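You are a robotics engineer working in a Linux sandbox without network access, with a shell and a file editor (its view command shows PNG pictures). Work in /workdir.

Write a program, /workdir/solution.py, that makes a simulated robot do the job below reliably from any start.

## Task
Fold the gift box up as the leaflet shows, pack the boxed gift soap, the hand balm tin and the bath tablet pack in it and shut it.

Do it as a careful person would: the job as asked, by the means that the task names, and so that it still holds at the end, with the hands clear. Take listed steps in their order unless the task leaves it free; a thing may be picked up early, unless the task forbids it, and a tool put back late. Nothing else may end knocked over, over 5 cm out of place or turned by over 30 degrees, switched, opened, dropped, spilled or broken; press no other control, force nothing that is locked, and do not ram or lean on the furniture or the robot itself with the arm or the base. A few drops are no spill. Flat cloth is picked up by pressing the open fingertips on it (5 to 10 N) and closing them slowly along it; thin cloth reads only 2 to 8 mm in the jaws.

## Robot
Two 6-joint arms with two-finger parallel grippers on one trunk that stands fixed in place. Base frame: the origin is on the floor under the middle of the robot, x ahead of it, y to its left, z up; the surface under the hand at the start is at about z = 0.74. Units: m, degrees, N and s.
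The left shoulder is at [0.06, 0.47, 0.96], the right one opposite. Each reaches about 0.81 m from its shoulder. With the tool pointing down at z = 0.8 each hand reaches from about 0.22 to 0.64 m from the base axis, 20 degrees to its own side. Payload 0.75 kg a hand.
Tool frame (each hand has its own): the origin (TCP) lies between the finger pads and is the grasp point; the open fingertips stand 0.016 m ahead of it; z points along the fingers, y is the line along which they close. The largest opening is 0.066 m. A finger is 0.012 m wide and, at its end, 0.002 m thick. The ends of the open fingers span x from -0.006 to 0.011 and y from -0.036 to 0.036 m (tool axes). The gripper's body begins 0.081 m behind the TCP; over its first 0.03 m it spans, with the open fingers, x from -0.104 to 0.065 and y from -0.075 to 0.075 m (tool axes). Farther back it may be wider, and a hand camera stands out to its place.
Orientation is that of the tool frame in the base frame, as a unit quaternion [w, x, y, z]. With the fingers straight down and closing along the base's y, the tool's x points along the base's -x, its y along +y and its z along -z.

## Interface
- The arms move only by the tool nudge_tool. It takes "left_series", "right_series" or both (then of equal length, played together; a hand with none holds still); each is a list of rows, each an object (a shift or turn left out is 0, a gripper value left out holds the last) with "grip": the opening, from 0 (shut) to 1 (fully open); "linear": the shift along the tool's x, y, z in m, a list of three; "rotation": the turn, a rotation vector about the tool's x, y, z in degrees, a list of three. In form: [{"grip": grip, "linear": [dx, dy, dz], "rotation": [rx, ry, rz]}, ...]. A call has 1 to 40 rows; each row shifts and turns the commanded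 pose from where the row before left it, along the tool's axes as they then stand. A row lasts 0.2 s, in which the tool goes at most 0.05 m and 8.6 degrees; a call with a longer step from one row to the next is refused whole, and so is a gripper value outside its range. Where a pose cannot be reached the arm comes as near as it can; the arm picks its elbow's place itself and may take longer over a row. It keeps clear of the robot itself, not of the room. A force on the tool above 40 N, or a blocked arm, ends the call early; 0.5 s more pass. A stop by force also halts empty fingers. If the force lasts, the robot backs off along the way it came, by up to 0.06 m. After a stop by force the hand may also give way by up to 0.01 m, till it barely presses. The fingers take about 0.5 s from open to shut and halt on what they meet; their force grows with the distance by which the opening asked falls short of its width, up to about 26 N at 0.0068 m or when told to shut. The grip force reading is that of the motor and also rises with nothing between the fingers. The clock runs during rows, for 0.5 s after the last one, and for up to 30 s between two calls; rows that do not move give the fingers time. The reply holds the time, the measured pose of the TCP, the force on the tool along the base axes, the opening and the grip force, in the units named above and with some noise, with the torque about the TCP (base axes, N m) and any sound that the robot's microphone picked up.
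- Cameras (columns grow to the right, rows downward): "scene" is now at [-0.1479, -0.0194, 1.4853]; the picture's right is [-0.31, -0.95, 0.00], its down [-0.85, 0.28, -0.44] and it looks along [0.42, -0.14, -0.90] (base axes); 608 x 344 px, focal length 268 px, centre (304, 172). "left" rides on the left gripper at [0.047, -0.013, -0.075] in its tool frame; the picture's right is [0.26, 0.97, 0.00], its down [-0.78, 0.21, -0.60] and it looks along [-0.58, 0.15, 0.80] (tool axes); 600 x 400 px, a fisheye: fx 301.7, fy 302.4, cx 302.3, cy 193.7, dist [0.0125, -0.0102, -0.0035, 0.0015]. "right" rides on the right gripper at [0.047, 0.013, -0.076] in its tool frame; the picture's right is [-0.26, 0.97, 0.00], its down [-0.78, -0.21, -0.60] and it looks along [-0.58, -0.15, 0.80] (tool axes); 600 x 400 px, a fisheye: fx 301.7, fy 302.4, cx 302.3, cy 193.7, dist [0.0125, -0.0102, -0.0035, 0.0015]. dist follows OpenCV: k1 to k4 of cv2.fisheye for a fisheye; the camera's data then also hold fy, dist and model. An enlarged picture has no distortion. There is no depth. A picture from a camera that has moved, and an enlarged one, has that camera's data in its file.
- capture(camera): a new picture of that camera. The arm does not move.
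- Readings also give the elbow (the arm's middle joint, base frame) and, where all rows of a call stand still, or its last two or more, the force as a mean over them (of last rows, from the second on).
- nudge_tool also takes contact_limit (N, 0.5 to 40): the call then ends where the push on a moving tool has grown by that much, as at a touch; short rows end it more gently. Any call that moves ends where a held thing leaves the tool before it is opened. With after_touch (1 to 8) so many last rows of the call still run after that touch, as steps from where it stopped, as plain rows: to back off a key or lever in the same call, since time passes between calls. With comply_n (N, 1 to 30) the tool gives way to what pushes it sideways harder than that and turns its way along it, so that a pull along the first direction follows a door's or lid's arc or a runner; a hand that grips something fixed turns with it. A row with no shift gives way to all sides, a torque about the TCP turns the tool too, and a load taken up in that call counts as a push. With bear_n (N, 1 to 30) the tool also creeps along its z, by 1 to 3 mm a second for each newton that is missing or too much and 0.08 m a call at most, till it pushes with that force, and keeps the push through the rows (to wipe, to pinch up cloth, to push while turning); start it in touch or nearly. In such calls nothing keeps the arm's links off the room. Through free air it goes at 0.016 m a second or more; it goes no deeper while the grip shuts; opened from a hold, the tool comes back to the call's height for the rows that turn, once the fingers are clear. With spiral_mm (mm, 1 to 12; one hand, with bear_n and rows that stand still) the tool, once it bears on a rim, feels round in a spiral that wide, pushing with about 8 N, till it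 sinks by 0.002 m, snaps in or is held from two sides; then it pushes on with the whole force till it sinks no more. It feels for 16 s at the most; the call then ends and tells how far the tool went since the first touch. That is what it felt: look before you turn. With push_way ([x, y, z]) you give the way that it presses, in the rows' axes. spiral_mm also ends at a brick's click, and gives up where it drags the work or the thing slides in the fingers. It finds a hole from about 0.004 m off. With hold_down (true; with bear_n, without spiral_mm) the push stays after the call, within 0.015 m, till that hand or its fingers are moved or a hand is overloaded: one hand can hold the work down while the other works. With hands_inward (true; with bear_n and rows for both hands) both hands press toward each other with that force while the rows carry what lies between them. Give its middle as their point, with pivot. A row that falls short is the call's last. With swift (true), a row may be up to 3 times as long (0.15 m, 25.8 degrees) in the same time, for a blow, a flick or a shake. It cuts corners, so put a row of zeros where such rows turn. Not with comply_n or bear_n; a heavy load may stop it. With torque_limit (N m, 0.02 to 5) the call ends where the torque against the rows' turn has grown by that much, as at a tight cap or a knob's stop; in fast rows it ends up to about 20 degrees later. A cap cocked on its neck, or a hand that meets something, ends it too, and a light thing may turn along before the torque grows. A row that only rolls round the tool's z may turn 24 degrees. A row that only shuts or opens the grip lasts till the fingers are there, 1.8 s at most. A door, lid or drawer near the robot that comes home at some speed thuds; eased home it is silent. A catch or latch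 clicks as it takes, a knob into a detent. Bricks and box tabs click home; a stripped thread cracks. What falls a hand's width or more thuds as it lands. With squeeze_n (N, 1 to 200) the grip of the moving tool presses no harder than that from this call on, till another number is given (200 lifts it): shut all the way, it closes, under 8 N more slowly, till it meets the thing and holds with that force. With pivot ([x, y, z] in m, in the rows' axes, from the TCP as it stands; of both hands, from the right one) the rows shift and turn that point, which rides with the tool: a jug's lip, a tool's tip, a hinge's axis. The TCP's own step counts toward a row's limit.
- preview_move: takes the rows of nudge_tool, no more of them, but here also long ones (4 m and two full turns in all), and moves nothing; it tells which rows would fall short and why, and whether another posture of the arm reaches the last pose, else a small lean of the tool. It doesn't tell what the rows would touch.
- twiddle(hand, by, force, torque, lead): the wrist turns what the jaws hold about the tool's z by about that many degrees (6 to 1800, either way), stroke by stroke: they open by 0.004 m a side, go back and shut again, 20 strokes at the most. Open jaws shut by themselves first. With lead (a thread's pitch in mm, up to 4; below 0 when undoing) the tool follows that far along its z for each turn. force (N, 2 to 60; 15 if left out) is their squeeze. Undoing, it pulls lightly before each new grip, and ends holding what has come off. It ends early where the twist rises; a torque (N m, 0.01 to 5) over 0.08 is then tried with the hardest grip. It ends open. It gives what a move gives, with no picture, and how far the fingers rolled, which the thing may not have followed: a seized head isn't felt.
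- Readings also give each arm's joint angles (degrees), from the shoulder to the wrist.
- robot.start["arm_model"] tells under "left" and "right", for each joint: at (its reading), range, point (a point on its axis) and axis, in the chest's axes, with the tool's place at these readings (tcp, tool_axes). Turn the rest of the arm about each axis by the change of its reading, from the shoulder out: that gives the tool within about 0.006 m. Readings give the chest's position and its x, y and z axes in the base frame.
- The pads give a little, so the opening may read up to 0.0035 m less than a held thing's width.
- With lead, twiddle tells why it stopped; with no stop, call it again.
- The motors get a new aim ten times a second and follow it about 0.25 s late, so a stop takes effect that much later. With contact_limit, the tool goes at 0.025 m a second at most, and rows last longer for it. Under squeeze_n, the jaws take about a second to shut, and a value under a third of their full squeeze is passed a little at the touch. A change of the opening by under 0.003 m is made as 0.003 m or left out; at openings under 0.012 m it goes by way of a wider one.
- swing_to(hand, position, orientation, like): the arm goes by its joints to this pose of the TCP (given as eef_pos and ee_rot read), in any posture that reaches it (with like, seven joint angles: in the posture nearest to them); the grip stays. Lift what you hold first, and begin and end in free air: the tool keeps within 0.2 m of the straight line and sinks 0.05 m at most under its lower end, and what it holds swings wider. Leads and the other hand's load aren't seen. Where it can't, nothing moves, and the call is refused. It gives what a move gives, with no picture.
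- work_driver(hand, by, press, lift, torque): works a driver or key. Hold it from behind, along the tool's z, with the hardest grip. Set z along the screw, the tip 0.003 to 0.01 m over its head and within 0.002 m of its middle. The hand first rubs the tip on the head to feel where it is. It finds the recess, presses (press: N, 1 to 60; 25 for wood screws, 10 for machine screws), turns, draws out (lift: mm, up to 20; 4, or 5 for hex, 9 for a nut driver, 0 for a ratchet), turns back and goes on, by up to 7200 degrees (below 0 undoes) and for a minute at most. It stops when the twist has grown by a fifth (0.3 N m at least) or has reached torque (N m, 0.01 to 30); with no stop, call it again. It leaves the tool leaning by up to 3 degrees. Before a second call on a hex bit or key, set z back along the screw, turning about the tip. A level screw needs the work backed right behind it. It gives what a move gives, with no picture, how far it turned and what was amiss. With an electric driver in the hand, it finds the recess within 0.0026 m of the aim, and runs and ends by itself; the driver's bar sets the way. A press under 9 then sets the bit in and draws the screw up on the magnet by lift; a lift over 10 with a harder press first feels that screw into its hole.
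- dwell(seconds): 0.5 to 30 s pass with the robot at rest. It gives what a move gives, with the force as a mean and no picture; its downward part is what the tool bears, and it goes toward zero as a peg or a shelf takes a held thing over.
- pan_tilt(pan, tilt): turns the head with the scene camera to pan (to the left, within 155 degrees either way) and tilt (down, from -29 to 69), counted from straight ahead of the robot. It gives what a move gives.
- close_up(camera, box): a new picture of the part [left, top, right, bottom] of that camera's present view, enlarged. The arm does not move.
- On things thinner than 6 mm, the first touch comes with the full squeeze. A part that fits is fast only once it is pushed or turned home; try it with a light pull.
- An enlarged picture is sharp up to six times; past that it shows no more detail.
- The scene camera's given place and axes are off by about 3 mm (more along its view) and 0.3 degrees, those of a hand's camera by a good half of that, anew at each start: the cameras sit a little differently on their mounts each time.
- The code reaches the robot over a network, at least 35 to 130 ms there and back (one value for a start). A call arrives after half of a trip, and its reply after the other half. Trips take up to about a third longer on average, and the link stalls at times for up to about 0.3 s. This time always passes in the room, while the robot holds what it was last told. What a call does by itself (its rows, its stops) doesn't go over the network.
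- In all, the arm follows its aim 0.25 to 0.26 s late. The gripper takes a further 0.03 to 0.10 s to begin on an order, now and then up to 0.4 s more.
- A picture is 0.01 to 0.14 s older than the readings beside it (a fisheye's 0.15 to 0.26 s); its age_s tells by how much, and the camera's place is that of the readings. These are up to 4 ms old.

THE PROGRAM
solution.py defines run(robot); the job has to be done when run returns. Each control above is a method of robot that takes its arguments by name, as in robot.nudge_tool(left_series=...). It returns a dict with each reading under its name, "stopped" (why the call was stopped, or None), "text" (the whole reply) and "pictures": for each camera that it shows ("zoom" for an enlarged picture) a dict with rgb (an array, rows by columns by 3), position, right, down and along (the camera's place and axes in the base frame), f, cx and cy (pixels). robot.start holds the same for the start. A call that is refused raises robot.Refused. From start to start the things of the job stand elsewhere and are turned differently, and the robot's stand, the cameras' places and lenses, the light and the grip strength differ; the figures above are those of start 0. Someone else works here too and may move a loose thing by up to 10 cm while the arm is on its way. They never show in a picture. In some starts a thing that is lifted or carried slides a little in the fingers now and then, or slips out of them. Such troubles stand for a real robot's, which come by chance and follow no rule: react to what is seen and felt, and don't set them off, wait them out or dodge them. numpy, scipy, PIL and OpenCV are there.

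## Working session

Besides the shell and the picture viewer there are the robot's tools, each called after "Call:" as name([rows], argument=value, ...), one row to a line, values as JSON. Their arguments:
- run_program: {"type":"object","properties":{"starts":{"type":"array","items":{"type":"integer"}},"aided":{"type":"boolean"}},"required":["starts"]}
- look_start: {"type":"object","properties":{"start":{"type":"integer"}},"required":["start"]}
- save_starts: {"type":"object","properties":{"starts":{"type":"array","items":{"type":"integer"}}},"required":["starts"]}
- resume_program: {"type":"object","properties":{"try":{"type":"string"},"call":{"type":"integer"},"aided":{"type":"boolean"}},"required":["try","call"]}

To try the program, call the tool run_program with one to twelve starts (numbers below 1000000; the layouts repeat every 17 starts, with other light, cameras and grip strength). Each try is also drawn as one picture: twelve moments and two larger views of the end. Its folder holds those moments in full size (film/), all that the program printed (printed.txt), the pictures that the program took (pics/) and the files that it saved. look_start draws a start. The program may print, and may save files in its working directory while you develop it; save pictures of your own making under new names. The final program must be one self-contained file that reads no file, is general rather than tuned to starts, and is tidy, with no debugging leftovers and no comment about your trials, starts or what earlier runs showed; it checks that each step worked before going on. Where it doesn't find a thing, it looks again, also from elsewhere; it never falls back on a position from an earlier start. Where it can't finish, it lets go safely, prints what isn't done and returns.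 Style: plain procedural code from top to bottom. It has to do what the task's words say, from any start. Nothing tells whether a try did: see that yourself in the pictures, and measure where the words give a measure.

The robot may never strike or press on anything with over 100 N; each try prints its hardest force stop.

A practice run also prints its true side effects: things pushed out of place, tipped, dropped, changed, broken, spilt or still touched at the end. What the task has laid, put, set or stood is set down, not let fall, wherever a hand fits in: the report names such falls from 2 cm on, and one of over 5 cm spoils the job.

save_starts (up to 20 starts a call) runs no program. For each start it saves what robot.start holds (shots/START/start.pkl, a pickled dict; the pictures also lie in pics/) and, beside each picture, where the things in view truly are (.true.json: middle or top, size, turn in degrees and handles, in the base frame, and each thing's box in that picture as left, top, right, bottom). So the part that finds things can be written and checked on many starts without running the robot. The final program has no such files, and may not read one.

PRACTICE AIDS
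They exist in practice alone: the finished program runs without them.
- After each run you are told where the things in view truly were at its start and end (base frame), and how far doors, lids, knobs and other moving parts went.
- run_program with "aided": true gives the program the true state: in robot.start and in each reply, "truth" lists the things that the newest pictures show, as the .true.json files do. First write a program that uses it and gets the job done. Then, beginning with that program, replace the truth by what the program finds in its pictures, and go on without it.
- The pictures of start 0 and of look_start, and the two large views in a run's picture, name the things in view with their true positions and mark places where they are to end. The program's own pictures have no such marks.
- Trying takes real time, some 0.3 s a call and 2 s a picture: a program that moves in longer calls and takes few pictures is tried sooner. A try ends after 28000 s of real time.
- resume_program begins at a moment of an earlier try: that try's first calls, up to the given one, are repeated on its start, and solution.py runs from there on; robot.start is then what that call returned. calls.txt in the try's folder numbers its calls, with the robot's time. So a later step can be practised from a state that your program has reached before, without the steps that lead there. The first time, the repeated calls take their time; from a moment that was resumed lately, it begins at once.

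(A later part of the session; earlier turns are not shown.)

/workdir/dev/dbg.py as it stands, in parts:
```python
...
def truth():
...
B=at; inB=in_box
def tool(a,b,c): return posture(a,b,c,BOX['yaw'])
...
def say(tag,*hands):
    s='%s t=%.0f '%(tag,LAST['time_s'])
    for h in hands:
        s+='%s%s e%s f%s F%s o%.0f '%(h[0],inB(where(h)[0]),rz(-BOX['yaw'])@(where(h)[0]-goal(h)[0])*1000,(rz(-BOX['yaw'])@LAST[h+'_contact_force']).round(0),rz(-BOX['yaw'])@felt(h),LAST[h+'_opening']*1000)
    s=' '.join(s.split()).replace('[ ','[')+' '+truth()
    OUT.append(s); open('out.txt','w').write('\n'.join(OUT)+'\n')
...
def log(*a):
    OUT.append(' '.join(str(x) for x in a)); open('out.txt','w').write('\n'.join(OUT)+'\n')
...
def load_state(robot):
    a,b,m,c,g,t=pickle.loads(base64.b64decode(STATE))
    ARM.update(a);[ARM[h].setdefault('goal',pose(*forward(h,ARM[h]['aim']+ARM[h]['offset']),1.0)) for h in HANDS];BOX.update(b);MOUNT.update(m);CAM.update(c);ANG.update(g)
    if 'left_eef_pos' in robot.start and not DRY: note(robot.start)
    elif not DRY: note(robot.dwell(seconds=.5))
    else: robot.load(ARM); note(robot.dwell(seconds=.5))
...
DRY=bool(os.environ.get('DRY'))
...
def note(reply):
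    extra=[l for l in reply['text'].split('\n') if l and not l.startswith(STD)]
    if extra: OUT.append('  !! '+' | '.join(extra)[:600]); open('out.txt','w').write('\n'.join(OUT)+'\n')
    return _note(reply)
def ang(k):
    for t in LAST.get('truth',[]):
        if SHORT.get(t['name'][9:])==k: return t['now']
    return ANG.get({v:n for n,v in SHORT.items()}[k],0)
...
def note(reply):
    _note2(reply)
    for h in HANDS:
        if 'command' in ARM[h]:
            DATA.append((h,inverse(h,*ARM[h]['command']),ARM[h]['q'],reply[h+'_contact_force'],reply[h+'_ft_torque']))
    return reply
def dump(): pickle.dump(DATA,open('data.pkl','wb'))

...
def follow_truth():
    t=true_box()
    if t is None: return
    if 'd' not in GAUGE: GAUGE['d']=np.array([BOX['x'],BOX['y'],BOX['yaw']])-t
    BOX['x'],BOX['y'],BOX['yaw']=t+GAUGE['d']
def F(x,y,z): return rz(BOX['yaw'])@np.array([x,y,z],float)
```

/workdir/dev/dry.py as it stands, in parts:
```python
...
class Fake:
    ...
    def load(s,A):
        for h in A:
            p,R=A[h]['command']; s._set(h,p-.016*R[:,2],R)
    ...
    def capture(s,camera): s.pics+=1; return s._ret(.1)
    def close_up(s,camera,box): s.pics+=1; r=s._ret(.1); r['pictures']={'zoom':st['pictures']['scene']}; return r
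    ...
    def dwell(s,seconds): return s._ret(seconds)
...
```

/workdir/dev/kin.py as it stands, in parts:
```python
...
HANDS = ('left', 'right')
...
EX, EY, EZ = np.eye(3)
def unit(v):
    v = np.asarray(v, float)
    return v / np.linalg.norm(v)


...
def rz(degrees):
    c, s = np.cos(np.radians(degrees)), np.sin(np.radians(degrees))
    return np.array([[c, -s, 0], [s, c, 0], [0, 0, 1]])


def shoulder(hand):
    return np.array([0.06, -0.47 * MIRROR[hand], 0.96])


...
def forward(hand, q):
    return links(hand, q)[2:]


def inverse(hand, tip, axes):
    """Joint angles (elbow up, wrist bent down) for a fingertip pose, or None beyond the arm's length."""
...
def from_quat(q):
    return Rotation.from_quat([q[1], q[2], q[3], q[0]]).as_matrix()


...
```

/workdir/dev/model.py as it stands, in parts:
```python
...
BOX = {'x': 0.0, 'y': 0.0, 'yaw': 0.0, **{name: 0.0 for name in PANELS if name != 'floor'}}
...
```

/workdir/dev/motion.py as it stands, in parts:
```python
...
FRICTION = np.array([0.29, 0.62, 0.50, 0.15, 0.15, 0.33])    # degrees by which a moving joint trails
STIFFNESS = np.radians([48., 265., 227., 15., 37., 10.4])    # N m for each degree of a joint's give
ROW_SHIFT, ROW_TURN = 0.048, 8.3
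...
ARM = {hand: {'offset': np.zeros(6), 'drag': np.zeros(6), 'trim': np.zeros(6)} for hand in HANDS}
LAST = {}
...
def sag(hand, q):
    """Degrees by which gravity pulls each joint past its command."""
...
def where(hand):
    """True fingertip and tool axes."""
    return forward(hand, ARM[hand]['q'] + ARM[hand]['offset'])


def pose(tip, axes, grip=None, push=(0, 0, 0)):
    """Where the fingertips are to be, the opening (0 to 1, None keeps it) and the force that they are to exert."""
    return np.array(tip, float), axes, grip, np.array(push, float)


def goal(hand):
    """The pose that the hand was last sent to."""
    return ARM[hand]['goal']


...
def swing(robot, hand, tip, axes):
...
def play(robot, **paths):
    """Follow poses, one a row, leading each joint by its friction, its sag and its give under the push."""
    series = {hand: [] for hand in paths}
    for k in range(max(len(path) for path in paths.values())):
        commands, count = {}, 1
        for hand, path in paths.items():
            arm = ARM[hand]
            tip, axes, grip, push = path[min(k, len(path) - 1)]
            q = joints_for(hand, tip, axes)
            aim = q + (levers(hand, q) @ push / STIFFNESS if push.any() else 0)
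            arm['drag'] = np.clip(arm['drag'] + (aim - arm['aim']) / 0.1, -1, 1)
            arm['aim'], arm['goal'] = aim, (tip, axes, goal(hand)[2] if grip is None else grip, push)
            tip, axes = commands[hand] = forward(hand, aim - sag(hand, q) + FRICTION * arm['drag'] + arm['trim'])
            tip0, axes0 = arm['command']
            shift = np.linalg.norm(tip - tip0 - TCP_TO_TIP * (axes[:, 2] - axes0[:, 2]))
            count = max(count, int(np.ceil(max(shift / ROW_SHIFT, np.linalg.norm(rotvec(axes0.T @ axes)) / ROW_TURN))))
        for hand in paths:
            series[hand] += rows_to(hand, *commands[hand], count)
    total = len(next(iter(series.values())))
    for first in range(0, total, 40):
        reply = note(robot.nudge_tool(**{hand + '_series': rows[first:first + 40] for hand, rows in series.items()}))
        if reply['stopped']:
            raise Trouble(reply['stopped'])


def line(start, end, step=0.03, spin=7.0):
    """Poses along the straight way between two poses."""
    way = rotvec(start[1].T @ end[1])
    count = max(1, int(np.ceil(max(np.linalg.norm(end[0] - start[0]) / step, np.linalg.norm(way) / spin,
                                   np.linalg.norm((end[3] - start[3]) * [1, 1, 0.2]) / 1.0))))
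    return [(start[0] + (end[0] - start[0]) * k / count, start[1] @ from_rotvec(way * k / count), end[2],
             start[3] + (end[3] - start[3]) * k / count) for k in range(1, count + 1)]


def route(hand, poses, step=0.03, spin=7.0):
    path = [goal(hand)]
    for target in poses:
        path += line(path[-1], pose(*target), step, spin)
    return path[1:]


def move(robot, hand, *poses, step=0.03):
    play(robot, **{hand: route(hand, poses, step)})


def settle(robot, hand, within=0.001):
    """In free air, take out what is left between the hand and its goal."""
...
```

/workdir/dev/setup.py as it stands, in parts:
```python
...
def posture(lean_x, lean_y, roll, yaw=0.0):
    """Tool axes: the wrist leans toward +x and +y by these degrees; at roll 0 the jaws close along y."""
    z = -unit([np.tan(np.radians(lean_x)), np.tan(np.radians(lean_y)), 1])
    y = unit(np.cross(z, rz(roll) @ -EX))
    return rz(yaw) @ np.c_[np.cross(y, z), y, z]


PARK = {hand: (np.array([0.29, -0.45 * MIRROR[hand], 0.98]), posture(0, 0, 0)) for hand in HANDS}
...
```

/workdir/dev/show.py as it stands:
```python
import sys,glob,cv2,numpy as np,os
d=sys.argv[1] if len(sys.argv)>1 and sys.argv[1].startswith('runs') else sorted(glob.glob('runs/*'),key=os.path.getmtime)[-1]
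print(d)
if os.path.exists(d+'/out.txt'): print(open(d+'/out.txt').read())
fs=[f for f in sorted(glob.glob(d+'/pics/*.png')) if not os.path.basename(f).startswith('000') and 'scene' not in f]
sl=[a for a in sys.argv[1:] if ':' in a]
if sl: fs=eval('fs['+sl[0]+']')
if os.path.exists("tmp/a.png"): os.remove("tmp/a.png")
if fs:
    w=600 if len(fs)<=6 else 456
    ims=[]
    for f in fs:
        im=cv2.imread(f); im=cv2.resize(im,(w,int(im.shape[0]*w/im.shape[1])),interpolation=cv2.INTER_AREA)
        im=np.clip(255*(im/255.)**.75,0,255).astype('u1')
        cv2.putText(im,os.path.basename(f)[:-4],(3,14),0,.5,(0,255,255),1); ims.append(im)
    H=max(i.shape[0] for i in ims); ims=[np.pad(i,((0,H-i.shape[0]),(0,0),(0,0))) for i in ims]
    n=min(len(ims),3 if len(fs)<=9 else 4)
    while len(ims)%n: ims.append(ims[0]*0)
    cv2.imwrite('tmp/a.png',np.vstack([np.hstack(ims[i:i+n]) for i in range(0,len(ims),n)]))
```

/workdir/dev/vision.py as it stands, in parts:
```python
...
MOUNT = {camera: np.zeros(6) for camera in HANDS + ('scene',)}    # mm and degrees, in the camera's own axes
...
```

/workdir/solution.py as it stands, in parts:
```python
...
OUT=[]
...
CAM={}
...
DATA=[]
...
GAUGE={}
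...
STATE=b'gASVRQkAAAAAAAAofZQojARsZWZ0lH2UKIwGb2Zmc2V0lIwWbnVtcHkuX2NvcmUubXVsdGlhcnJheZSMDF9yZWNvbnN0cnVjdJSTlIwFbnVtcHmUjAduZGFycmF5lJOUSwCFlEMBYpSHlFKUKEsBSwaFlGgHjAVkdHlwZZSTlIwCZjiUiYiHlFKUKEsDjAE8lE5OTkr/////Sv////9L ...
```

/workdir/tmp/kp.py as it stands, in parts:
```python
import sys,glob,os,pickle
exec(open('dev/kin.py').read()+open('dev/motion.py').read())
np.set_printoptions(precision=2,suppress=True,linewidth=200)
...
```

```bash
cd /workdir && cat > dev/e4.py <<'E'
def run(robot):
    load_state(robot)
    h='left'; R=tool(0,0,0)
    p=B(170,230,0); rad=unit((p-shoulder(h))*[1,1,0]); tan=np.cross(EZ,rad)
    swing(robot,h,p+EZ*.05,R)
    move(robot,h,(p+EZ*.01,R,0))
    move(robot,h,(p-EZ*.002,R,0),(p-EZ*.002,R,0,-EZ*12),step=.004)
    def rep(tag):
        f=np.array(LAST[h+'_contact_force']); a=ARM[h]; e=inverse(h,*a['command'])+sag(h,a['q'])-a['q']; d=(where(h)[0]-p)*1000
        log(tag,'pos',np.array([d@rad,d@tan,d[2]]),'read',np.array([f@rad,f@tan,f[2]]),np.round(np.array(LAST[h+'_ft_torque'])*10,1),'give x10',e*10)
    for t in (0,1,2,3,4,6,8,10,0):
        move(robot,h,(p-EZ*.002,R,0,-EZ*12+tan*t)); note(robot.dwell(seconds=.5)); rep('tan%d'%t)
    for t in (2,4,6,8,12,16,0):
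        move(robot,h,(p-EZ*.002,R,0,-EZ*12+rad*t)); note(robot.dwell(seconds=.5)); rep('rad%d'%t)
    move(robot,h,(p+EZ*.03,R,0)); swing(robot,h,*PARK[h])
    p=B(0,0,3); rad=unit((p-shoulder(h))*[1,1,0]); tan=np.cross(EZ,rad)
    swing(robot,h,p+EZ*.05,R)
    move(robot,h,(p+EZ*.01,R,0))
    move(robot,h,(p-EZ*.002,R,0),(p-EZ*.002,R,0,-EZ*12),step=.004)
    for t in (0,1,2,3,4,6):
        move(robot,h,(p-EZ*.002,R,0,-EZ*12+tan*t)); note(robot.dwell(seconds=.5)); rep('card tan%d'%t); log(truth())
    dump()
E
./mk e4 013_start9 cal
```

```text
resume 013_start9 call ['31'] 35.0
dry ok: calls 53 pictures 0 time 49
```

Call:
resume_program(try="013_start9", call=31, aided=true)

```text
start 9: the program ran to its end; ended at 98 s after 52 calls; force stops 0; side effects: gift is still touched; picture: runs/021_start9/film.png
truly, at the start (base frame, m): gift box middle [0.376, 0.08, 0.741], turned 3.0 degrees; boxed gift soap middle [0.308, -0.243, 0.751], turned 0.0 degrees; gift box inside top [0.376, 0.082, 0.743], turned 3.0 degrees; hand balm tin middle [0.596, -0.162, 0.75], turned -147.0 degrees; bath tablet pack middle [0.437, -0.194, 0.75], turned 147.0 degrees; gift box inner wall middle [0.386, -0.087, 0.741], turned to -0.0 degrees (shut 90.0, open 0.0); gift box left side middle [0.263, 0.073, 0.741], turned to -0.0 degrees (shut 90.0, open 0.0); gift box left front ear middle [0.27, -0.034, 0.741], turned to -0.0 degrees (shut 90.0, open 0.0); gift box wall top middle [0.384, -0.058, 0.741], turned to -0.0 degrees (shut 90.0, open 0.0); gift box left back ear middle [0.257, 0.181, 0.741], turned to 0.0 degrees (shut 90.0, open 0.0); gift box front wall middle [0.383, -0.028, 0.741], turned to -0.0 degrees (shut 90.0, open 0.0); gift box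 back wall middle [0.37, 0.188, 0.741], turned to -0.0 degrees (shut 90.0, open 0.0); gift box right front ear middle [0.495, -0.021, 0.741], turned to -0.0 degrees (shut 90.0, open 0.0); gift box right side middle [0.489, 0.087, 0.741], turned to -0.0 degrees (shut 90.0, open 0.0); gift box left lid wing middle [0.262, 0.288, 0.741], turned to 0.0 degrees (shut 90.0, open 0.0); gift box right back ear middle [0.483, 0.194, 0.741], turned to 0.0 degrees (shut 90.0, open 0.0)
truly, at the end (base frame, m): gift box middle [0.392, 0.092, 0.741], turned 5.0 degrees; boxed gift soap middle [0.308, -0.243, 0.751], turned 0.0 degrees; gift box inside top [0.392, 0.094, 0.743], turned 5.0 degrees; hand balm tin middle [0.596, -0.162, 0.75], turned -147.0 degrees; bath tablet pack middle [0.437, -0.194, 0.75], turned 147.0 degrees; gift box front wall middle [0.401, -0.016, 0.742], turned to 0.0 degrees (shut 90.0, open 0.0); gift box back wall middle [0.384, 0.2, 0.741], turned to 0.0 degrees (shut 90.0, open 0.0); gift box left side middle [0.28, 0.083, 0.742], turned to 0.0 degrees (shut 90.0, open 0.0); gift box right side middle [0.505, 0.101, 0.742], turned to 0.0 degrees (shut 90.0, open 0.0); gift box wall top middle [0.404, -0.045, 0.742], turned to -0.0 degrees (shut 90.0, open 0.0); gift box left front ear middle [0.289, -0.024, 0.742], turned to 0.0 degrees (shut 90.0, open 0.0); gift box left back ear middle [0.271, 0.19, 0.742], turned to 0.0 degrees (shut 90.0, open 0.0); gift box right front ear middle [0.514, -0.006, 0.742], turned to 0.0 degrees (shut 90.0, open 0.0); gift box right back ear middle [0.496, 0.209, 0.742], turned to 0.0 degrees (shut 90.0, open 0.0); gift box inner wall middle [0.406, -0.075, 0.742], turned to -0.0 degrees (shut 90.0, open 0.0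); gift box lid middle [0.375, 0.303, 0.742], turned to -0.0 degrees (shut 90.0, open 0.0)
truly, parts that move: gift box inner wall turns from 90 (shut) to 0 (open) degrees: -0 at the start, -0 to -0 on the way, -0 at the end; gift box left side turns from 90 (shut) to 0 (open) degrees: -0 at the start, -0 to -0 on the way, 0 at the end; gift box left front ear turns from 90 (shut) to 0 (open) degrees: -0 at the start, -0 to -0 on the way, 0 at the end; gift box wall top turns from 90 (shut) to 0 (open) degrees: -0 at the start, -0 to -0 on the way, -0 at the end; gift box left back ear turns from 90 (shut) to 0 (open) degrees: 0 at the start, 0 to 0 on the way, 0 at the end; gift box front wall turns from 90 (shut) to 0 (open) degrees: -0 at the start, -0 to -0 on the way, 0 at the end; gift box back wall turns from 90 (shut) to 0 (open) degrees: -0 at the start, -0 to -0 on the way, 0 at the end; gift box right front ear turns from 90 (shut) to 0 (open) degrees: -0 at the start, -0 to -0 on the way, 0 at the end
```

```bash
cd /workdir && python3 dev/show.py
```

```text
runs/021_start9
tan0 pos [-0.1 -2.3 -2.7] read [ 2.1 -0.4 13.8] [-1.   0.4  1.2] give x10 [ 0.5 18.2 12.7 -2.3  1.8 -1.5]
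tan1 pos [ 0.  -2.  -2.8] read [ 7.1 -3.6 13.8] [-1.2  2.5  0.9] give x10 [-12.2  18.8  11.2  -6.3   4.   -2.4]
tan2 pos [ 0.  -2.  -2.8] read [ 3.1 -5.4 14.5] [-1.8  2.1  1.4] give x10 [-18.   18.8  11.1 -12.8   3.9  -1.1]
tan3 pos [-0.  -1.9 -2.9] read [-1.4 -7.5 14.3] [-2.6  0.6  2.1] give x10 [-23.9  18.7  11.  -19.3   4.    0.2]
tan4 pos [-0.3 -1.4 -2.8] read [-0.6 -8.1 14.5] [-3.2  1.   1. ] give x10 [-31.9  18.9  10.9 -18.4   3.1  -0.7]
tan6 pos [-0.6  2.5 -2.5] read [  0.9 -11.4  13.3] [-3.1  1.2  1. ] give x10 [-43.4  19.3  10.5 -19.4   2.2  -0.7]
tan8 pos [-1.9 12.3 -2.8] read [ -2.  -13.9  16. ] [-2.3  1.5  0.8] give x10 [-48.6  18.2  11.5 -19.1  -2.6  -0.7]
tan10 pos [-2.1 24.  -2.6] read [  1.5 -13.9  17. ] [-1.6  3.6  0.8] give x10 [-51.6  18.3  11.  -18.4  -2.2  -2.4]
tan0 pos [-2.3 23.5 -2.5] read [ 1.6  7.4 15.2] [ 2.7  0.7 -1.2] give x10 [24.7 19.2 10.9 16.2 -0.5  1.2]
rad2 pos [-1.6 21.6 -2.5] read [-2.9  6.5 12.1] [ 2.2  3.7 -2. ] give x10 [24.2 12.3 -0.5 10.8 -8.   2. ]
rad4 pos [ 4.2 -1.4 -2.1] read [-5.2  0.3  3.2] [ 0.7  0.8 -0.9] give x10 [ 1.2  5.6 -2.2 -0.  -1.5  1.8]
rad6 pos [ 7.2 -1.8 -1.8] read [-4.8  0.2  1.6] [0.4 0.8 0. ] give x10 [ 0.6  3.9 -3.2  0.  -1.6  0.4]
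rad8 pos [11.4 -2.  -0.4] read [-2.9  0.2  1.1] [ 0.5  1.  -0.2] give x10 [ 0.5  3.6 -3.5 -0.5 -0.8  2.1]
rad12 pos [18.8 -2.   1.5] read [-3.8 -0.2  0.4] [-0.1  1.   0.5] give x10 [ 0.3  1.8 -4.2 -1.  -0.3  1.7]
rad16 pos [27.6 -1.8  4.5] read [-1.  -0.4  0.3] [-0.1  1.2  0.1] give x10 [-0.1  0.1 -2.7  0.9 -0.2  1.9]
rad0 pos [ 3.6 -0.9 -2.5] read [ 7.3  0.9 10.7] [-0.6 -1.7 -0.6] give x10 [ 1.1 17.2 15.3  0.4  9.2 -0.5]
card tan0 pos [-0.8 -3.5 -1.2] read [ 4.9 -0.1 15.1] [ 0.3  2.3 -0.5] give x10 [-1.2 22.5  8.1 -1.4  4.3  0.6]
box=[0.376, 0.08, 0.741] 3.0 0
card tan1 pos [-0.9 -3.3 -1.2] read [ 4.7 -3.3 16.7] [0.4 3.8 0. ] give x10 [-12.7  20.6  11.7  -9.6  -0.9   2.3]

card tan2 pos [-0.9 -3.1 -1.3] read [-0.8 -6.  18.6] [-0.9  3.5  0.8] give x10 [-20.3  20.8  11.1 -11.   -0.2  -2.3]

card tan3 pos [-1.1 -2.4 -1.4] read [-6.8 -6.9 18.7] [-1.8  2.9  1.1] give x10 [-26.   19.8  12.9 -15.9  -2.9  -0.8]
box=[0.377, 0.081, 0.741] 3.0 0
card tan4 pos [-0.6  0.8 -1.4] read [-2.8 -8.4 17.6] [-1.6  2.9  1.7] give x10 [-31.3  19.6  13.3 -14.3  -2.4  -1.3]
box=[0.379, 0.082, 0.741] 3.0 0
card tan6 pos [-0.1 17.7 -1.3] read [-0.7 -7.8 17.2] [-0.6  2.1  0.4] give x10 [-29.4  20.3  11.5 -12.2   1.3   0.3]
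box=[0.392, 0.092, 0.741] 5.0 0
```

```bash
cd /workdir && python3 - <<'E'
s=open('dev/motion.py').read()
s=s.replace("[48., 265., 227., 15., 37., 10.4]","[84., 265., 227., 40., 70., 10.4]")
s=s.replace("""            arm['drag'] = np.clip(arm['drag'] + (aim - arm['aim']) / 0.1, -1, 1)
            arm['aim'], arm['goal'] = aim,""","""            arm['drag'] = np.clip(arm['drag'] + (q - arm['aim']) / 0.1, -1, 1)
            arm['aim'], arm['goal'] = q,""")
s=s.replace("* [1, 1, 0.2]) / 1.0","* [1, 1, 0.4]) / 2.0")
open('dev/motion.py','w').write(s)
E
cat > dev/e3.py <<'E'
def run(robot):
    load_state(robot); follow_truth()
    Rr=tool(0,-25,-90)
    swing(robot,'right',B(-20,-10,80),Rr)
    swing(robot,'left',B(110,25,80),tool(8,20,90))
    move(robot,'right',(B(-20,-10,12),Rr,1))
    move(robot,'right',(B(-20,-10,4),Rr),(B(-20,-10,4),Rr,1,F(0,0,-22)),step=.005); say('hold','right')
    Y=25
    for lx,ly,N in [(14,5,10)]:
        follow_truth()
        Rl=tool(lx,ly,90)
        def pad(x,z,f=(0,0,0),R=Rl): 
            y=R[:,1]*np.sign(R[:,1]@EX); return (B(x,Y,z)-y*.033,R,1,F(*f))
        move(robot,'left',pad(147,20)); settle(robot,'left')
        move(robot,'left',pad(147,-2),step=.004); say('V%s down'%[lx,ly,N],'left')
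        play(robot,left=route('left',[pad(140.5,-2),pad(140.5,-2,(-N,0,0))],.003),right=route('right',[(B(-20,-10,4),Rr,1,F(4,0,-22))])); say('in','left','right')
        def arc(a,N=N,fc=2):
            c,s=np.cos(np.radians(a)),np.sin(np.radians(a))
            return pad(86.5+54*c,54*s-1,(-N*c-fc*s,0,-N*s+fc*c))
        for a in (3,6,10,15,20,25,30,35,40,45,50):
            move(robot,'left',arc(a),step=.003); say('%d'%a,'left')
            if a in (15,30,45): robot.capture(camera='left')
            if not DRY and a>10 and ang('R')<3: break
        p=pad(160,45); move(robot,'left',p,step=.01); say('back','left')
        note(robot.dwell(seconds=3)); say('wait')
        robot.capture(camera='left')
E
./mk e3 013_start9 cal
```

```text
resume 013_start9 call ['31'] 35.0
dry ok: calls 25 pictures 4 time 28
```

Call:
resume_program(try="013_start9", call=31, aided=true)

```text
start 9: the program ran to its end; ended at 65 s after 25 calls; force stops 0; side effects: gift is still touched; picture: runs/022_start9/film.png
truly, at the start (base frame, m): gift box middle [0.376, 0.08, 0.741], turned 3.0 degrees; boxed gift soap middle [0.308, -0.243, 0.751], turned 0.0 degrees; gift box inside top [0.376, 0.082, 0.743], turned 3.0 degrees; hand balm tin middle [0.596, -0.162, 0.75], turned -147.0 degrees; bath tablet pack middle [0.437, -0.194, 0.75], turned 147.0 degrees; gift box inner wall middle [0.386, -0.087, 0.741], turned to -0.0 degrees (shut 90.0, open 0.0); gift box left side middle [0.263, 0.073, 0.741], turned to -0.0 degrees (shut 90.0, open 0.0); gift box left front ear middle [0.27, -0.034, 0.741], turned to -0.0 degrees (shut 90.0, open 0.0); gift box wall top middle [0.384, -0.058, 0.741], turned to -0.0 degrees (shut 90.0, open 0.0); gift box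 left back ear middle [0.257, 0.181, 0.741], turned to 0.0 degrees (shut 90.0, open 0.0); gift box front wall middle [0.383, -0.028, 0.741], turned to -0.0 degrees (shut 90.0, open 0.0); gift box back wall middle [0.37, 0.188, 0.741], turned to -0.0 degrees (shut 90.0, open 0.0); gift box right front ear middle [0.495, -0.021, 0.741], turned to -0.0 degrees (shut 90.0, open 0.0); gift box right side middle [0.489, 0.087, 0.741], turned to -0.0 degrees (shut 90.0, open 0.0); gift box left lid wing middle [0.262, 0.288, 0.741], turned to 0.0 degrees (shut 90.0, open 0.0); gift box right back ear middle [0.483, 0.194, 0.741], turned to 0.0 degrees (shut 90.0, open 0.0)
truly, at the end (base frame, m): gift box middle [0.374, 0.082, 0.741], turned 5.0 degrees; boxed gift soap middle [0.308, -0.243, 0.751], turned 0.0 degrees; gift box inside top [0.374, 0.084, 0.743], turned 5.0 degrees; hand balm tin middle [0.596, -0.162, 0.75], turned -147.0 degrees; bath tablet pack middle [0.437, -0.194, 0.75], turned 147.0 degrees; gift box right side middle [0.487, 0.091, 0.745], turned to 7.5 degrees (shut 90.0, open 0.0); gift box left side middle [0.261, 0.073, 0.741], turned to 0.0 degrees (shut 90.0, open 0.0); gift box front wall middle [0.383, -0.026, 0.742], turned to 0.0 degrees (shut 90.0, open 0.0); gift box right back ear middle [0.478, 0.198, 0.745], turned to 0.0 degrees (shut 90.0, open 0.0); gift box wall top middle [0.385, -0.056, 0.742], turned to -0.0 degrees (shut 90.0, open 0.0); gift box back wall middle [0.366, 0.19, 0.741], turned to 0.0 degrees (shut 90.0, open 0.0); gift box left front ear middle [0.27, -0.034, 0.742], turned to 0.0 degrees (shut 90.0, open 0.0); gift box right front ear middle [0.495, -0.016, 0.745], turned to -0.0 degrees (shut 90.0, open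 0.0); gift box left back ear middle [0.253, 0.18, 0.742], turned to 0.0 degrees (shut 90.0, open 0.0); gift box inner wall middle [0.388, -0.085, 0.742], turned to -0.0 degrees (shut 90.0, open 0.0); gift box right lid wing middle [0.459, 0.304, 0.742], turned to 0.0 degrees (shut 90.0, open 0.0)
truly, parts that move: gift box inner wall turns from 90 (shut) to 0 (open) degrees: -0 at the start, -0 to -0 on the way, -0 at the end; gift box left side turns from 90 (shut) to 0 (open) degrees: -0 at the start, -0 to -0 on the way, 0 at the end; gift box left front ear turns from 90 (shut) to 0 (open) degrees: -0 at the start, -0 to -0 on the way, 0 at the end; gift box wall top turns from 90 (shut) to 0 (open) degrees: -0 at the start, -0 to -0 on the way, -0 at the end; gift box left back ear turns from 90 (shut) to 0 (open) degrees: 0 at the start, 0 to 0 on the way, 0 at the end; gift box front wall turns from 90 (shut) to 0 (open) degrees: -0 at the start, -0 to -0 on the way, 0 at the end; gift box back wall turns from 90 (shut) to 0 (open) degrees: -0 at the start, -0 to -0 on the way, 0 at the end; gift box right front ear turns from 90 (shut) to 0 (open) degrees: -0 at the start, -0 to -0 on the way, -0 at the end
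```

```bash
cd /workdir && python3 dev/show.py
```

```text
runs/022_start9
hold t=43 r[-22.4 -8.5 3.9] e[-2.4 1.5 -0.1] f[3. 6. 23.] F[0.2 -0.3 -21.7] o66 box=[0.376, 0.08, 0.741] 3.0 0
V[14, 5, 10] down t=46 l[114.6 26.9 6.6] e[-0.4 1.9 0.6] f[-12. 9. 5.] F[0.9 -1. -1.4] o65 
in t=49 l[106.6 24.3 7.2] e[-1.9 -0.7 1.2] f[19. -8. -1.] F[-8.8 -0.7 -5.9] o66 r[-22.4 -8.7 3.8] e[-2.4 1.3 -0.2] f[-3. 1. 25.] F[4.5 0.6 -20.3] o66 
3 t=50 l[106.3 24.5 9. ] e[-2.1 -0.5 -0.8] f[21. -8. -4.] F[-10.1 0.7 -2.6] o66 R=2
6 t=50 l[106. 24.5 10.9] e[-2.2 -0.5 -1.7] f[21. -7. -5.] F[-10.6 1.1 -2.5] o66 R=4
10 t=52 l[105.3 25.4 12.9] e[-2.3 0.4 -3.5] f[15. -3. -3.] F[-9.6 -0. -3.8] o66 box=[0.376, 0.081, 0.741] 4.0 0 R=6
15 t=52 l[105.2 26.1 16.2] e[-1.4 1.1 -4.8] f[21. -8. -4.] F[-9.9 0. -4.8] o66 R=10
20 t=54 l[103.3 27.5 21.1] e[-1.9 2.5 -4.3] f[23. -8. -4.] F[-10.2 0.3 -5.1] o66 box=[0.375, 0.081, 0.741] 4.0 0 R=15
25 t=55 l[101.7 28.6 23.9] e[-1.7 3.6 -5.9] f[21. -7. -4.] F[-10.6 0.7 -6.5] o66 box=[0.374, 0.082, 0.741] 5.0 0 R=18
30 t=56 l[100.4 29. 27.3] e[-0.8 4. -6.7] f[20. -6. -3.] F[-10.5 0.5 -6.7] o66 R=22
35 t=57 l[98.9 28.8 31.1] e[0.1 3.8 -6.9] f[20. -7. -2.] F[-9.4 -0.5 -9. ] o66 R=26
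40 t=58 l[63.9 8.9 30.6] e[-31.9 -16.1 -11.1] f[9. -8. -3.] F[1.8 -0.1 0.4] o66 R=8
45 t=59 l[61.7 12.8 28.6] e[-31. -12.2 -16.6] f[11. -11. -4.] F[2.7 -1.4 -1.1] o66 
50 t=60 l[60.6 14. 32.5] e[-28.6 -11. -15.8] f[8. -7. -3.] F[-0.7 2.5 1. ] o66 
back t=62 l[130. 26.6 51.8] e[2. 1.6 -1.2] f[3. -2. 0.] F[-0.1 -0.3 -2.6] o66 
wait t=65 
```

```bash
cd /workdir && cat > tmp/tip.py <<'E'
import cv2,json,numpy as np,pickle
exec(open('dev/kin.py').read())
np.set_printoptions(precision=1,suppress=True)
im=cv2.imread('runs/015_start9/pics/062_left.png')
a=cv2.resize(im[80:160,160:240],None,fx=8,fy=8,interpolation=cv2.INTER_CUBIC); b=cv2.resize(im[125:205,360:440],None,fx=8,fy=8,interpolation=cv2.INTER_CUBIC)
cv2.imwrite('tmp/b.png',np.clip(255*(np.hstack([a,b])/255.)**.55,0,255).astype('u1'))
st=pickle.load(open('shots/9/start.pkl','rb')); p=st['pictures']['left']; R=from_quat(st['left_ee_rot']); t=np.array(st['left_eef_pos'])
o=R.T@(p['position']-t)*1000; A=R.T@np.c_[p['right'],p['down'],p['along']]
def hit(u,v,y):
    x=cv2.fisheye.undistortPoints(np.array([[[u,v]]],float),np.array([[p['f'],0,p['cx']-.5],[0,p['fy'],p['cy']-.5],[0,0,1]]),np.array(p['dist'],float))[0,0]
    d=A@[*x,1]; return o+d*(y-o[1])/d[1]
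print(o)
for u,v,y in [(202,99,-33),(199.5,125,-33),(393,146,33),(383,168,33),(415,380,35),(60,350,-35)]: print(hit(u,v,y))
E
python3 tmp/tip.py
```

```text
[ 47.1 -11.6 -76.6]
[ 13.7 -33.    5.7]
[  4.9 -33.    6.1]
[ 8.  33.  18.7]
[-1.8 33.  18.5]
[-18.   35.  -54.3]
[  5.9 -35.  -66.9]
```

View /workdir/tmp/b.png

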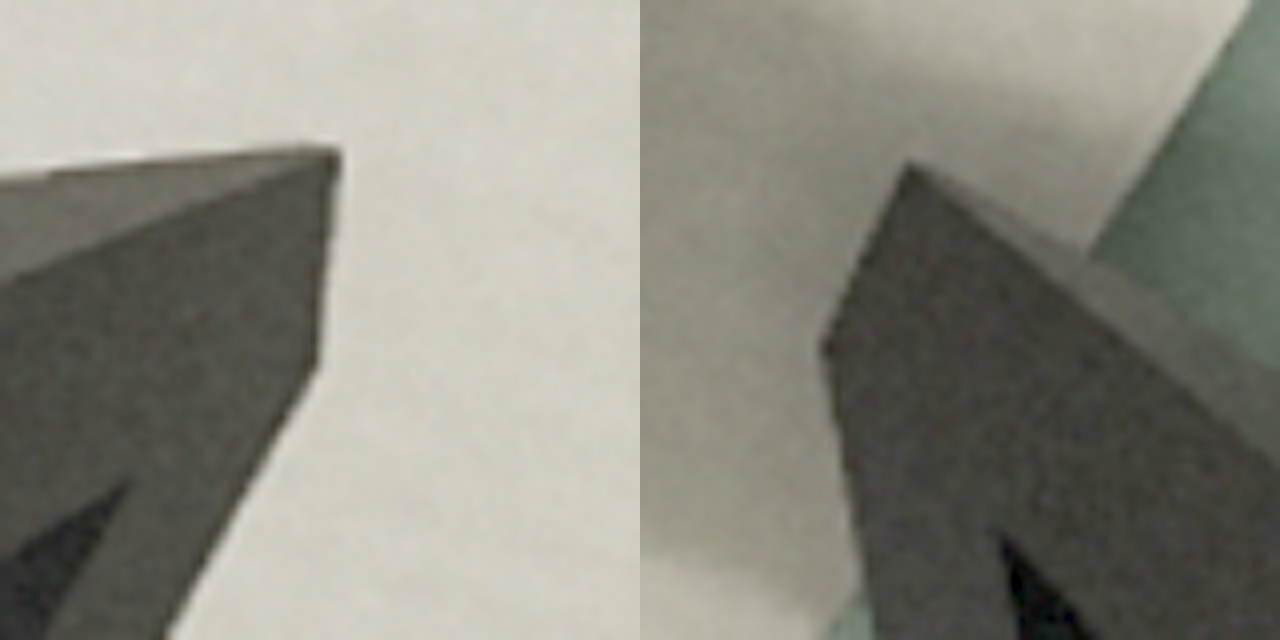

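```bash
cd /workdir && cat > dev/e3.py <<'E'
def run(robot):
    load_state(robot); follow_truth()
    Rr=tool(0,-30,-90)
    swing(robot,'right',B(-20,-15,80),Rr)
    swing(robot,'left',B(110,25,80),tool(8,20,90))
    move(robot,'right',(B(-20,-15,12),Rr,1))
    move(robot,'right',(B(-20,-15,4),Rr),(B(-20,-15,4),Rr,1,F(0,0,-20)),step=.005); say('hold','right')
    Y=25; N=8
    def pad(x,z,f=(0,0,0),ly=-3,yaw=-7,lx=8):
        R=rz(yaw)@tool(lx,ly,90); y=R[:,1]*np.sign(R[:,1]@EX)
        return (B(x,Y,z)-y*.034-R[:,0]*.010,R,1,F(*f))
    move(robot,'left',pad(147,20)); settle(robot,'left')
    move(robot,'left',pad(147,-2),step=.004); say('down','left')
    play(robot,left=route('left',[pad(140,-2),pad(140,-2,(-N,0,0))],.003),right=route('right',[(B(-20,-15,4),Rr,1,F(3,0,-20))])); say('in','left','right')
    def arc(a,N=N,fc=2,r=53,**k):
        c,s=np.cos(np.radians(a)),np.sin(np.radians(a))
        return pad(86.5+r*c,r*s-1,(-N*c-fc*s,0,-N*s+fc*c),**k)
    for a in (6,11):
        move(robot,'left',arc(a),step=.003); say('%d'%a,'left')
    for ly,yaw in [(10,-7),(20,-7),(32,-7),(32,0),(32,6)]:
        move(robot,'left',arc(11,ly=ly,yaw=yaw),step=.003); say('ly%d'%ly,'left')
    robot.capture(camera='left')
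    for a,n in ((20,6),(30,5),(40,4),(50,3),(60,2),(70,1),(80,0),(90,0)):
        move(robot,'left',arc(a,n,4,ly=32,yaw=3),step=.003); say('%d'%a,'left')
        if a in (30,60,90): robot.capture(camera='left')
        if not DRY and ang('R')<a/3: break
    move(robot,'left',pad(150,55,ly=32),step=.01); say('back','left')
    note(robot.dwell(seconds=3)); say('wait')
    robot.capture(camera='left')
E
./mk e3 013_start9 cal
```

```text
resume 013_start9 call ['31'] 35.0
dry ok: calls 30 pictures 5 time 36
```

Call:
resume_program(try="013_start9", call=31, aided=true)

```text
start 9: the program ran to its end; ended at 75 s after 32 calls; force stops 0; side effects: gift is still touched; picture: runs/023_start9/film.png
truly, at the start (base frame, m): gift box middle [0.376, 0.08, 0.741], turned 3.0 degrees; boxed gift soap middle [0.308, -0.243, 0.751], turned 0.0 degrees; gift box inside top [0.376, 0.082, 0.743], turned 3.0 degrees; hand balm tin middle [0.596, -0.162, 0.75], turned -147.0 degrees; bath tablet pack middle [0.437, -0.194, 0.75], turned 147.0 degrees; gift box inner wall middle [0.386, -0.087, 0.741], turned to -0.0 degrees (shut 90.0, open 0.0); gift box left side middle [0.263, 0.073, 0.741], turned to -0.0 degrees (shut 90.0, open 0.0); gift box left front ear middle [0.27, -0.034, 0.741], turned to -0.0 degrees (shut 90.0, open 0.0); gift box wall top middle [0.384, -0.058, 0.741], turned to -0.0 degrees (shut 90.0, open 0.0); gift box left back ear middle [0.257, 0.181, 0.741], turned to 0.0 degrees (shut 90.0, open 0.0); gift box front wall middle [0.383, -0.028, 0.741], turned to -0.0 degrees (shut 90.0, open 0.0); gift box back wall middle [0.37, 0.188, 0.741], turned to -0.0 degrees (shut 90.0, open 0.0); gift box right front ear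 middle [0.495, -0.021, 0.741], turned to -0.0 degrees (shut 90.0, open 0.0); gift box right side middle [0.489, 0.087, 0.741], turned to -0.0 degrees (shut 90.0, open 0.0); gift box left lid wing middle [0.262, 0.288, 0.741], turned to 0.0 degrees (shut 90.0, open 0.0); gift box right back ear middle [0.483, 0.194, 0.741], turned to 0.0 degrees (shut 90.0, open 0.0)
truly, at the end (base frame, m): gift box middle [0.374, 0.081, 0.741], turned 4.0 degrees; boxed gift soap middle [0.308, -0.243, 0.751], turned 0.0 degrees; gift box inside top [0.374, 0.083, 0.743], turned 4.0 degrees; hand balm tin middle [0.596, -0.162, 0.75], turned -147.0 degrees; bath tablet pack middle [0.437, -0.194, 0.75], turned 147.0 degrees; gift box right side middle [0.479, 0.089, 0.76], turned to 44.5 degrees (shut 90.0, open 0.0); gift box right back ear middle [0.471, 0.196, 0.76], turned to 0.0 degrees (shut 90.0, open 0.0); gift box front wall middle [0.382, -0.027, 0.742], turned to 0.0 degrees (shut 90.0, open 0.0); gift box left side middle [0.261, 0.073, 0.742], turned to 0.0 degrees (shut 90.0, open 0.0); gift box wall top middle [0.385, -0.057, 0.742], turned to -0.0 degrees (shut 90.0, open 0.0); gift box left front ear middle [0.27, -0.035, 0.742], turned to 0.0 degrees (shut 90.0, open 0.0); gift box back wall middle [0.366, 0.189, 0.741], turned to 0.0 degrees (shut 90.0, open 0.0); gift box inner wall middle [0.387, -0.086, 0.742], turned to -0.0 degrees (shut 90.0, open 0.0); gift box right front ear middle [0.488, -0.018, 0.76], turned to -0.0 degrees (shut 90.0, open 0.0); gift box left back ear middle [0.253, 0.18, 0.742], turned to 0.0 degrees (shut 90.0, open 0.0); gift box right lid wing middle [0.46, 0.303, 0.742], turned to 0.0 degrees (shut 90.0, open 0.0)
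truly, parts that move: gift box inner wall turns from 90 (shut) to 0 (open) degrees: -0 at the start, -0 to -0 on the way, -0 at the end; gift box left side turns from 90 (shut) to 0 (open) degrees: -0 at the start, -0 to -0 on the way, 0 at the end; gift box left front ear turns from 90 (shut) to 0 (open) degrees: -0 at the start, -0 to -0 on the way, 0 at the end; gift box wall top turns from 90 (shut) to 0 (open) degrees: -0 at the start, -0 to -0 on the way, -0 at the end; gift box left back ear turns from 90 (shut) to 0 (open) degrees: 0 at the start, 0 to 0 on the way, 0 at the end; gift box front wall turns from 90 (shut) to 0 (open) degrees: -0 at the start, -0 to -0 on the way, 0 at the end; gift box back wall turns from 90 (shut) to 0 (open) degrees: -0 at the start, -0 to -0 on the way, 0 at the end; gift box right front ear turns from 90 (shut) to 0 (open) degrees: -0 at the start, -0 to -0 on the way, -0 at the end
```

```bash
cd /workdir && python3 dev/show.py
```

```text
runs/023_start9
hold t=42 r[-21.6 -12.7 4.1] e[-1.6 2.3 0.1] f[-0. -1. 18.] F[0.5 0.1 -21.8] o66 box=[0.376, 0.08, 0.741] 3.0 0
down t=48 l[114. 40.2 3.6] e[-0.8 1.2 0.4] f[1. -0. 5.] F[0.1 0.4 -2.8] o66 
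in t=50 l[107. 40.3 3.8] e[-0.8 1.3 0.6] f[7. 1. 0.] F[-6.7 -0.4 -3.1] o66 r[-21.6 -12.7 4.1] e[-1.6 2.3 0.1] f[-5. -3. 22.] F[3.1 -0. -16.3] o66 
6 t=51 l[106.8 40.9 7.5] e[-0.3 1.9 -2.3] f[19. -8. -5.] F[-6.7 -0.8 -1.6] o66 box=[0.376, 0.08, 0.741] 4.0 0 R=4
11 t=52 l[105.8 41.7 11.4] e[-0.6 2.7 -3. ] f[20. -8. -6.] F[-7. -0.7 -1.4] o66 R=8
ly10 t=53 l[104.6 42.6 9.4] e[-1.5 3.7 -2.7] f[17. -7. -5.] F[-4.7 -3.3 -1.4] o66 box=[0.375, 0.081, 0.741] 4.0 0
ly20 t=54 l[104. 42.4 7.4] e[-1.8 3.9 -3.1] f[17. -6. -4.] F[-6.1 -2.1 -0.5] o66 
ly32 t=55 l[103.8 42.2 6. ] e[-1.7 4.6 -2.7] f[12. -3. -4.] F[-5.1 -3.3 0.5] o66 R=7
ly32 t=56 l[102.8 37.9 5.8] e[-1.3 4.4 -2.8] f[16. -4. -5.] F[-5.2 -4.2 -6.1] o66 
ly32 t=57 l[102.8 35.1 6.4] e[-0.6 5.2 -2.3] f[16. -3. -5.] F[-4.7 -5.2 -7.8] o66 box=[0.374, 0.081, 0.741] 4.0 0
20 t=59 l[101.8 36.9 12.3] e[0.3 5.2 -4.4] f[11. -2. -8.] F[-4.3 -3.7 -1.1] o66 R=14
30 t=60 l[98.6 36.9 22.3] e[1. 5.2 -2.7] f[15. -3. -6.] F[-3.9 -4.3 -3.9] o66 R=25
40 t=62 l[93.9 36.7 30.6] e[1.6 5. -1.9] f[13. -3. -5.] F[-2.7 -5. -5.7] o66 R=36
50 t=63 l[88.3 37.1 37.9] e[2.5 5.4 -1.2] f[13. -3. -3.] F[-2.4 -5. -5.9] o66 R=45
60 t=64 l[80.2 36.4 45. ] e[2. 4.7 0.6] f[12. -3. -2.] F[-3.1 -3.7 -6.8] o66 R=57
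70 t=66 l[73.4 36.2 48.6] e[3.6 4.5 0.3] f[10. -2. -2.] F[-2.1 -4.7 -5.9] o66 R=65
80 t=67 l[61.2 34.2 49.7] e[0.3 2.5 -1. ] f[10. -3. -3.] F[-1.7 -3.5 -3.8] o66 R=80
90 t=69 l[51.2 33.7 50.2] e[-0.5 2. -1.3] f[11. -4. -2.] F[-2. -3. -4.4] o66 R=91
back t=71 l[117.9 39.6 55.1] e[1. 2. 0.6] f[-9. 5. 2.] F[0.7 -0.8 -0.1] o66 R=44
wait t=74 
```

```bash
cd /workdir && cat > dev/dbg.py <<'E'


import pickle, base64, os
np.set_printoptions(precision=1, suppress=True, linewidth=220)
DRY=bool(os.environ.get('DRY'))
ANG = {}; CAM={}; GAUGE={}; OUT=[]; DATA=[]
SHORT = {'left side':'L','right side':'R','left front ear':'lf','right front ear':'rf','left back ear':'lb','right back ear':'rb','front wall':'F','wall top':'T','inner wall':'I','back wall':'B','lid':'D','lid flap':'P','left lid wing':'lw','right lid wing':'rw'}
def truth():
    out=[]
    for t in LAST.get('truth',[]):
        n=t['name'][9:]
        if n in SHORT and 'now' in t:
            if abs(t['now']-ANG.get(n,0))>=.9: out.append('%s=%.0f'%(SHORT[n],t['now'])); ANG[n]=t['now']
        if t['name']=='gift box':
            b=(t['centre'],t['yaw'],t['tilt'])
            if b!=ANG.get('box'): out.append('box=%.0f,%.0f,%.0f y%.0f t%.0f'%(*np.array(b[0])*1000-[0,0,740],b[1],b[2])); ANG['box']=b
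    return ' '.join(out)
B=at; inB=in_box
def tool(a,b,c): return posture(a,b,c,BOX['yaw'])
def F(x,y,z): return rz(BOX['yaw'])@np.array([x,y,z],float)
def log(*a):
    OUT.append(' '.join(str(x) for x in a)); open('out.txt','w').write('\n'.join(OUT)+'\n')
def iv(v): return '(%s)'%','.join('%.0f'%(x+0) for x in np.round(v)+0)
def say(tag,*hands):
    s='%s t=%.1f '%(tag,LAST['time_s'])
    for h in hands:
        s+='%s%s e%s f%s o%.0f '%(h[0],iv(inB(where(h)[0])),iv(rz(-BOX['yaw'])@(where(h)[0]-goal(h)[0])*1000),iv(rz(-BOX['yaw'])@LAST[h+'_contact_force']),LAST[h+'_opening']*1000)
    log(s+truth())
def snap(robot,x=0,y=0,z=30,size=130):
    if 'scene' not in CAM: CAM['scene']=robot.capture(camera='scene')['pictures']['scene']
    c=CAM['scene']; d=B(x,y,z)-c['position']; k=c['f']/(d@c['along'])
    u,v=c['cx']+k*d@c['right'],c['cy']+k*d@c['down']; w=size/1000*k
    robot.close_up(camera='scene',box=[int(u-w*1.5),int(v-w*.85),int(u+w*1.5),int(v+w*.85)])
KEEP=['ARM','BOX','MOUNT','CAM','ANG','GAUGE','WORLD']
def save_state():
    if 'scene' in CAM: CAM['scene']={a:b for a,b in CAM['scene'].items() if a not in('rgb','light','green','warm')}
    pickle.dump((LAST['time_s'],{k:globals()[k] for k in KEEP if k in globals()}),open('states.pkl','ab'))
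def load_state(robot):
    for k,v in pickle.loads(base64.b64decode(STATE)).items(): globals()[k].update(v)
    for h in HANDS: ARM[h].setdefault('goal',pose(*forward(h,ARM[h]['aim']+ARM[h]['offset']),1.0))
    if 'left_eef_pos' in robot.start and not DRY: note(robot.start)
    elif not DRY: note(robot.dwell(seconds=.5))
    else: robot.load(ARM); note(robot.dwell(seconds=.5))
_note=note
STD=('time_s','left_','right_','chest','head pan','left joints allow','right joints allow','stops so far')
def note(reply):
    extra=[l for l in reply['text'].split('\n') if l and not l.startswith(STD)]
    if extra: log('  !! '+' | '.join(extra)[:400])
    _note(reply)
    if not DRY: save_state()
    return reply
def ang(k):
    for t in LAST.get('truth',[]):
        if SHORT.get(t['name'][9:])==k: return t['now']
    return ANG.get({v:n for n,v in SHORT.items()}[k],0)
def true_box():
    for t in LAST.get('truth',[]):
        if t['name']=='gift box': return np.array([t['centre'][0],t['centre'][1],t['yaw']])
def follow_truth():
    t=true_box()
    if t is None: return
    if 'd' not in GAUGE: GAUGE['d']=np.array([BOX['x'],BOX['y'],BOX['yaw']])-t
    BOX['x'],BOX['y'],BOX['yaw']=t+GAUGE['d']
E
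cat > mk <<'E'
#!/bin/bash
# mk EXP [RUN TIME]
cd /workdir; cat dev/kin.py dev/motion.py dev/model.py dev/vision.py dev/setup.py $(ls dev/track.py dev/folds.py 2>/dev/null) dev/dbg.py dev/$1.py > solution.py
if [ -n "$2" ]; then python3 - $2 $3 <<'P'
import sys,base64,pickle,glob
d=glob.glob('runs/%s*'%sys.argv[1])[0]
if sys.argv[2]=='cal':
    a,b,m,c,g,t=pickle.load(open(d+'/state_cal.pkl','rb')); st=dict(ARM=a,BOX=b,MOUNT=m,CAM=c,ANG=g)
else:
    f=open(d+'/states.pkl','rb'); S=[]
    while f.peek(1): S.append(pickle.load(f))
    t,st=min(S[::-1],key=lambda s:abs(s[0]-float(sys.argv[2])))
open('solution.py','a').write('\nSTATE=%r\n'%base64.b64encode(pickle.dumps(st)))
c=[l.split() for l in open(d+'/calls.txt') if l[0].isdigit()]
print('resume',d[5:],'call',[l[0] for l in c if abs(float(l[1])-t)<.06],t)
P
python3 dev/dry.py 2>&1 | tail -4; else python3 -m py_compile solution.py; fi
E
python3 - <<'E'
s=open('dev/e3.py').read()
a=s.index("    for a in (6,11):")
s=s[:a]+'''    move(robot,'left',arc(6),arc(11),step=.003)
    move(robot,'left',*[arc(11,ly=ly,yaw=yaw) for ly,yaw in [(10,-7),(20,-7),(32,-7),(32,0),(32,6)]],step=.003); say('rolled','left')
    move(robot,'left',*[arc(a,n,4,ly=32,yaw=3) for a,n in ((20,6),(30,5),(40,4),(50,3),(60,2),(70,1),(80,0),(90,0))],step=.006); say('90','left')
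    move(robot,'left',pad(140,50,ly=32),step=.01); say('back','left')
    move(robot,'left',pad(140,70,ly=32),step=.01); say('up','left')
    R=tool(8,25,90)
    def tip(a,r=43,fc=4,off=4):
        c,s=np.cos(np.radians(a)),np.sin(np.radians(a))
        return (B(86.5+r*c+off*s,Y,1.5+r*s-off*c),R,0,F(-fc*s,0,fc*c))
    move(robot,'left',(B(150,Y,70),R,0),(B(145,Y,32),R,0)); say('closed','left')
    cur=45
    for top,wait in ((90,0),(90,8),(115,0),(135,0),(135,8),(155,0),(175,0)):
        move(robot,'left',*[tip(a) for a in list(range(cur,top,15))+[top]],step=.01); say('to %d'%top,'left')
        if wait: note(robot.dwell(seconds=wait)); say('held')
        if top>=155: snap(robot)
        move(robot,'left',*[tip(a,fc=0) for a in list(range(top-15,cur,-15))+[cur-8]],step=.01); say('back','left')
        if not DRY: cur=int(ang('R'))
    note(robot.dwell(seconds=10)); say('wait')
'''
open('dev/e3.py','w').write(s)
E
./mk e3 013 cal
```

```text
resume 013_start9 call ['31'] 35.0
dry ok: calls 33 pictures 2 time 93
```

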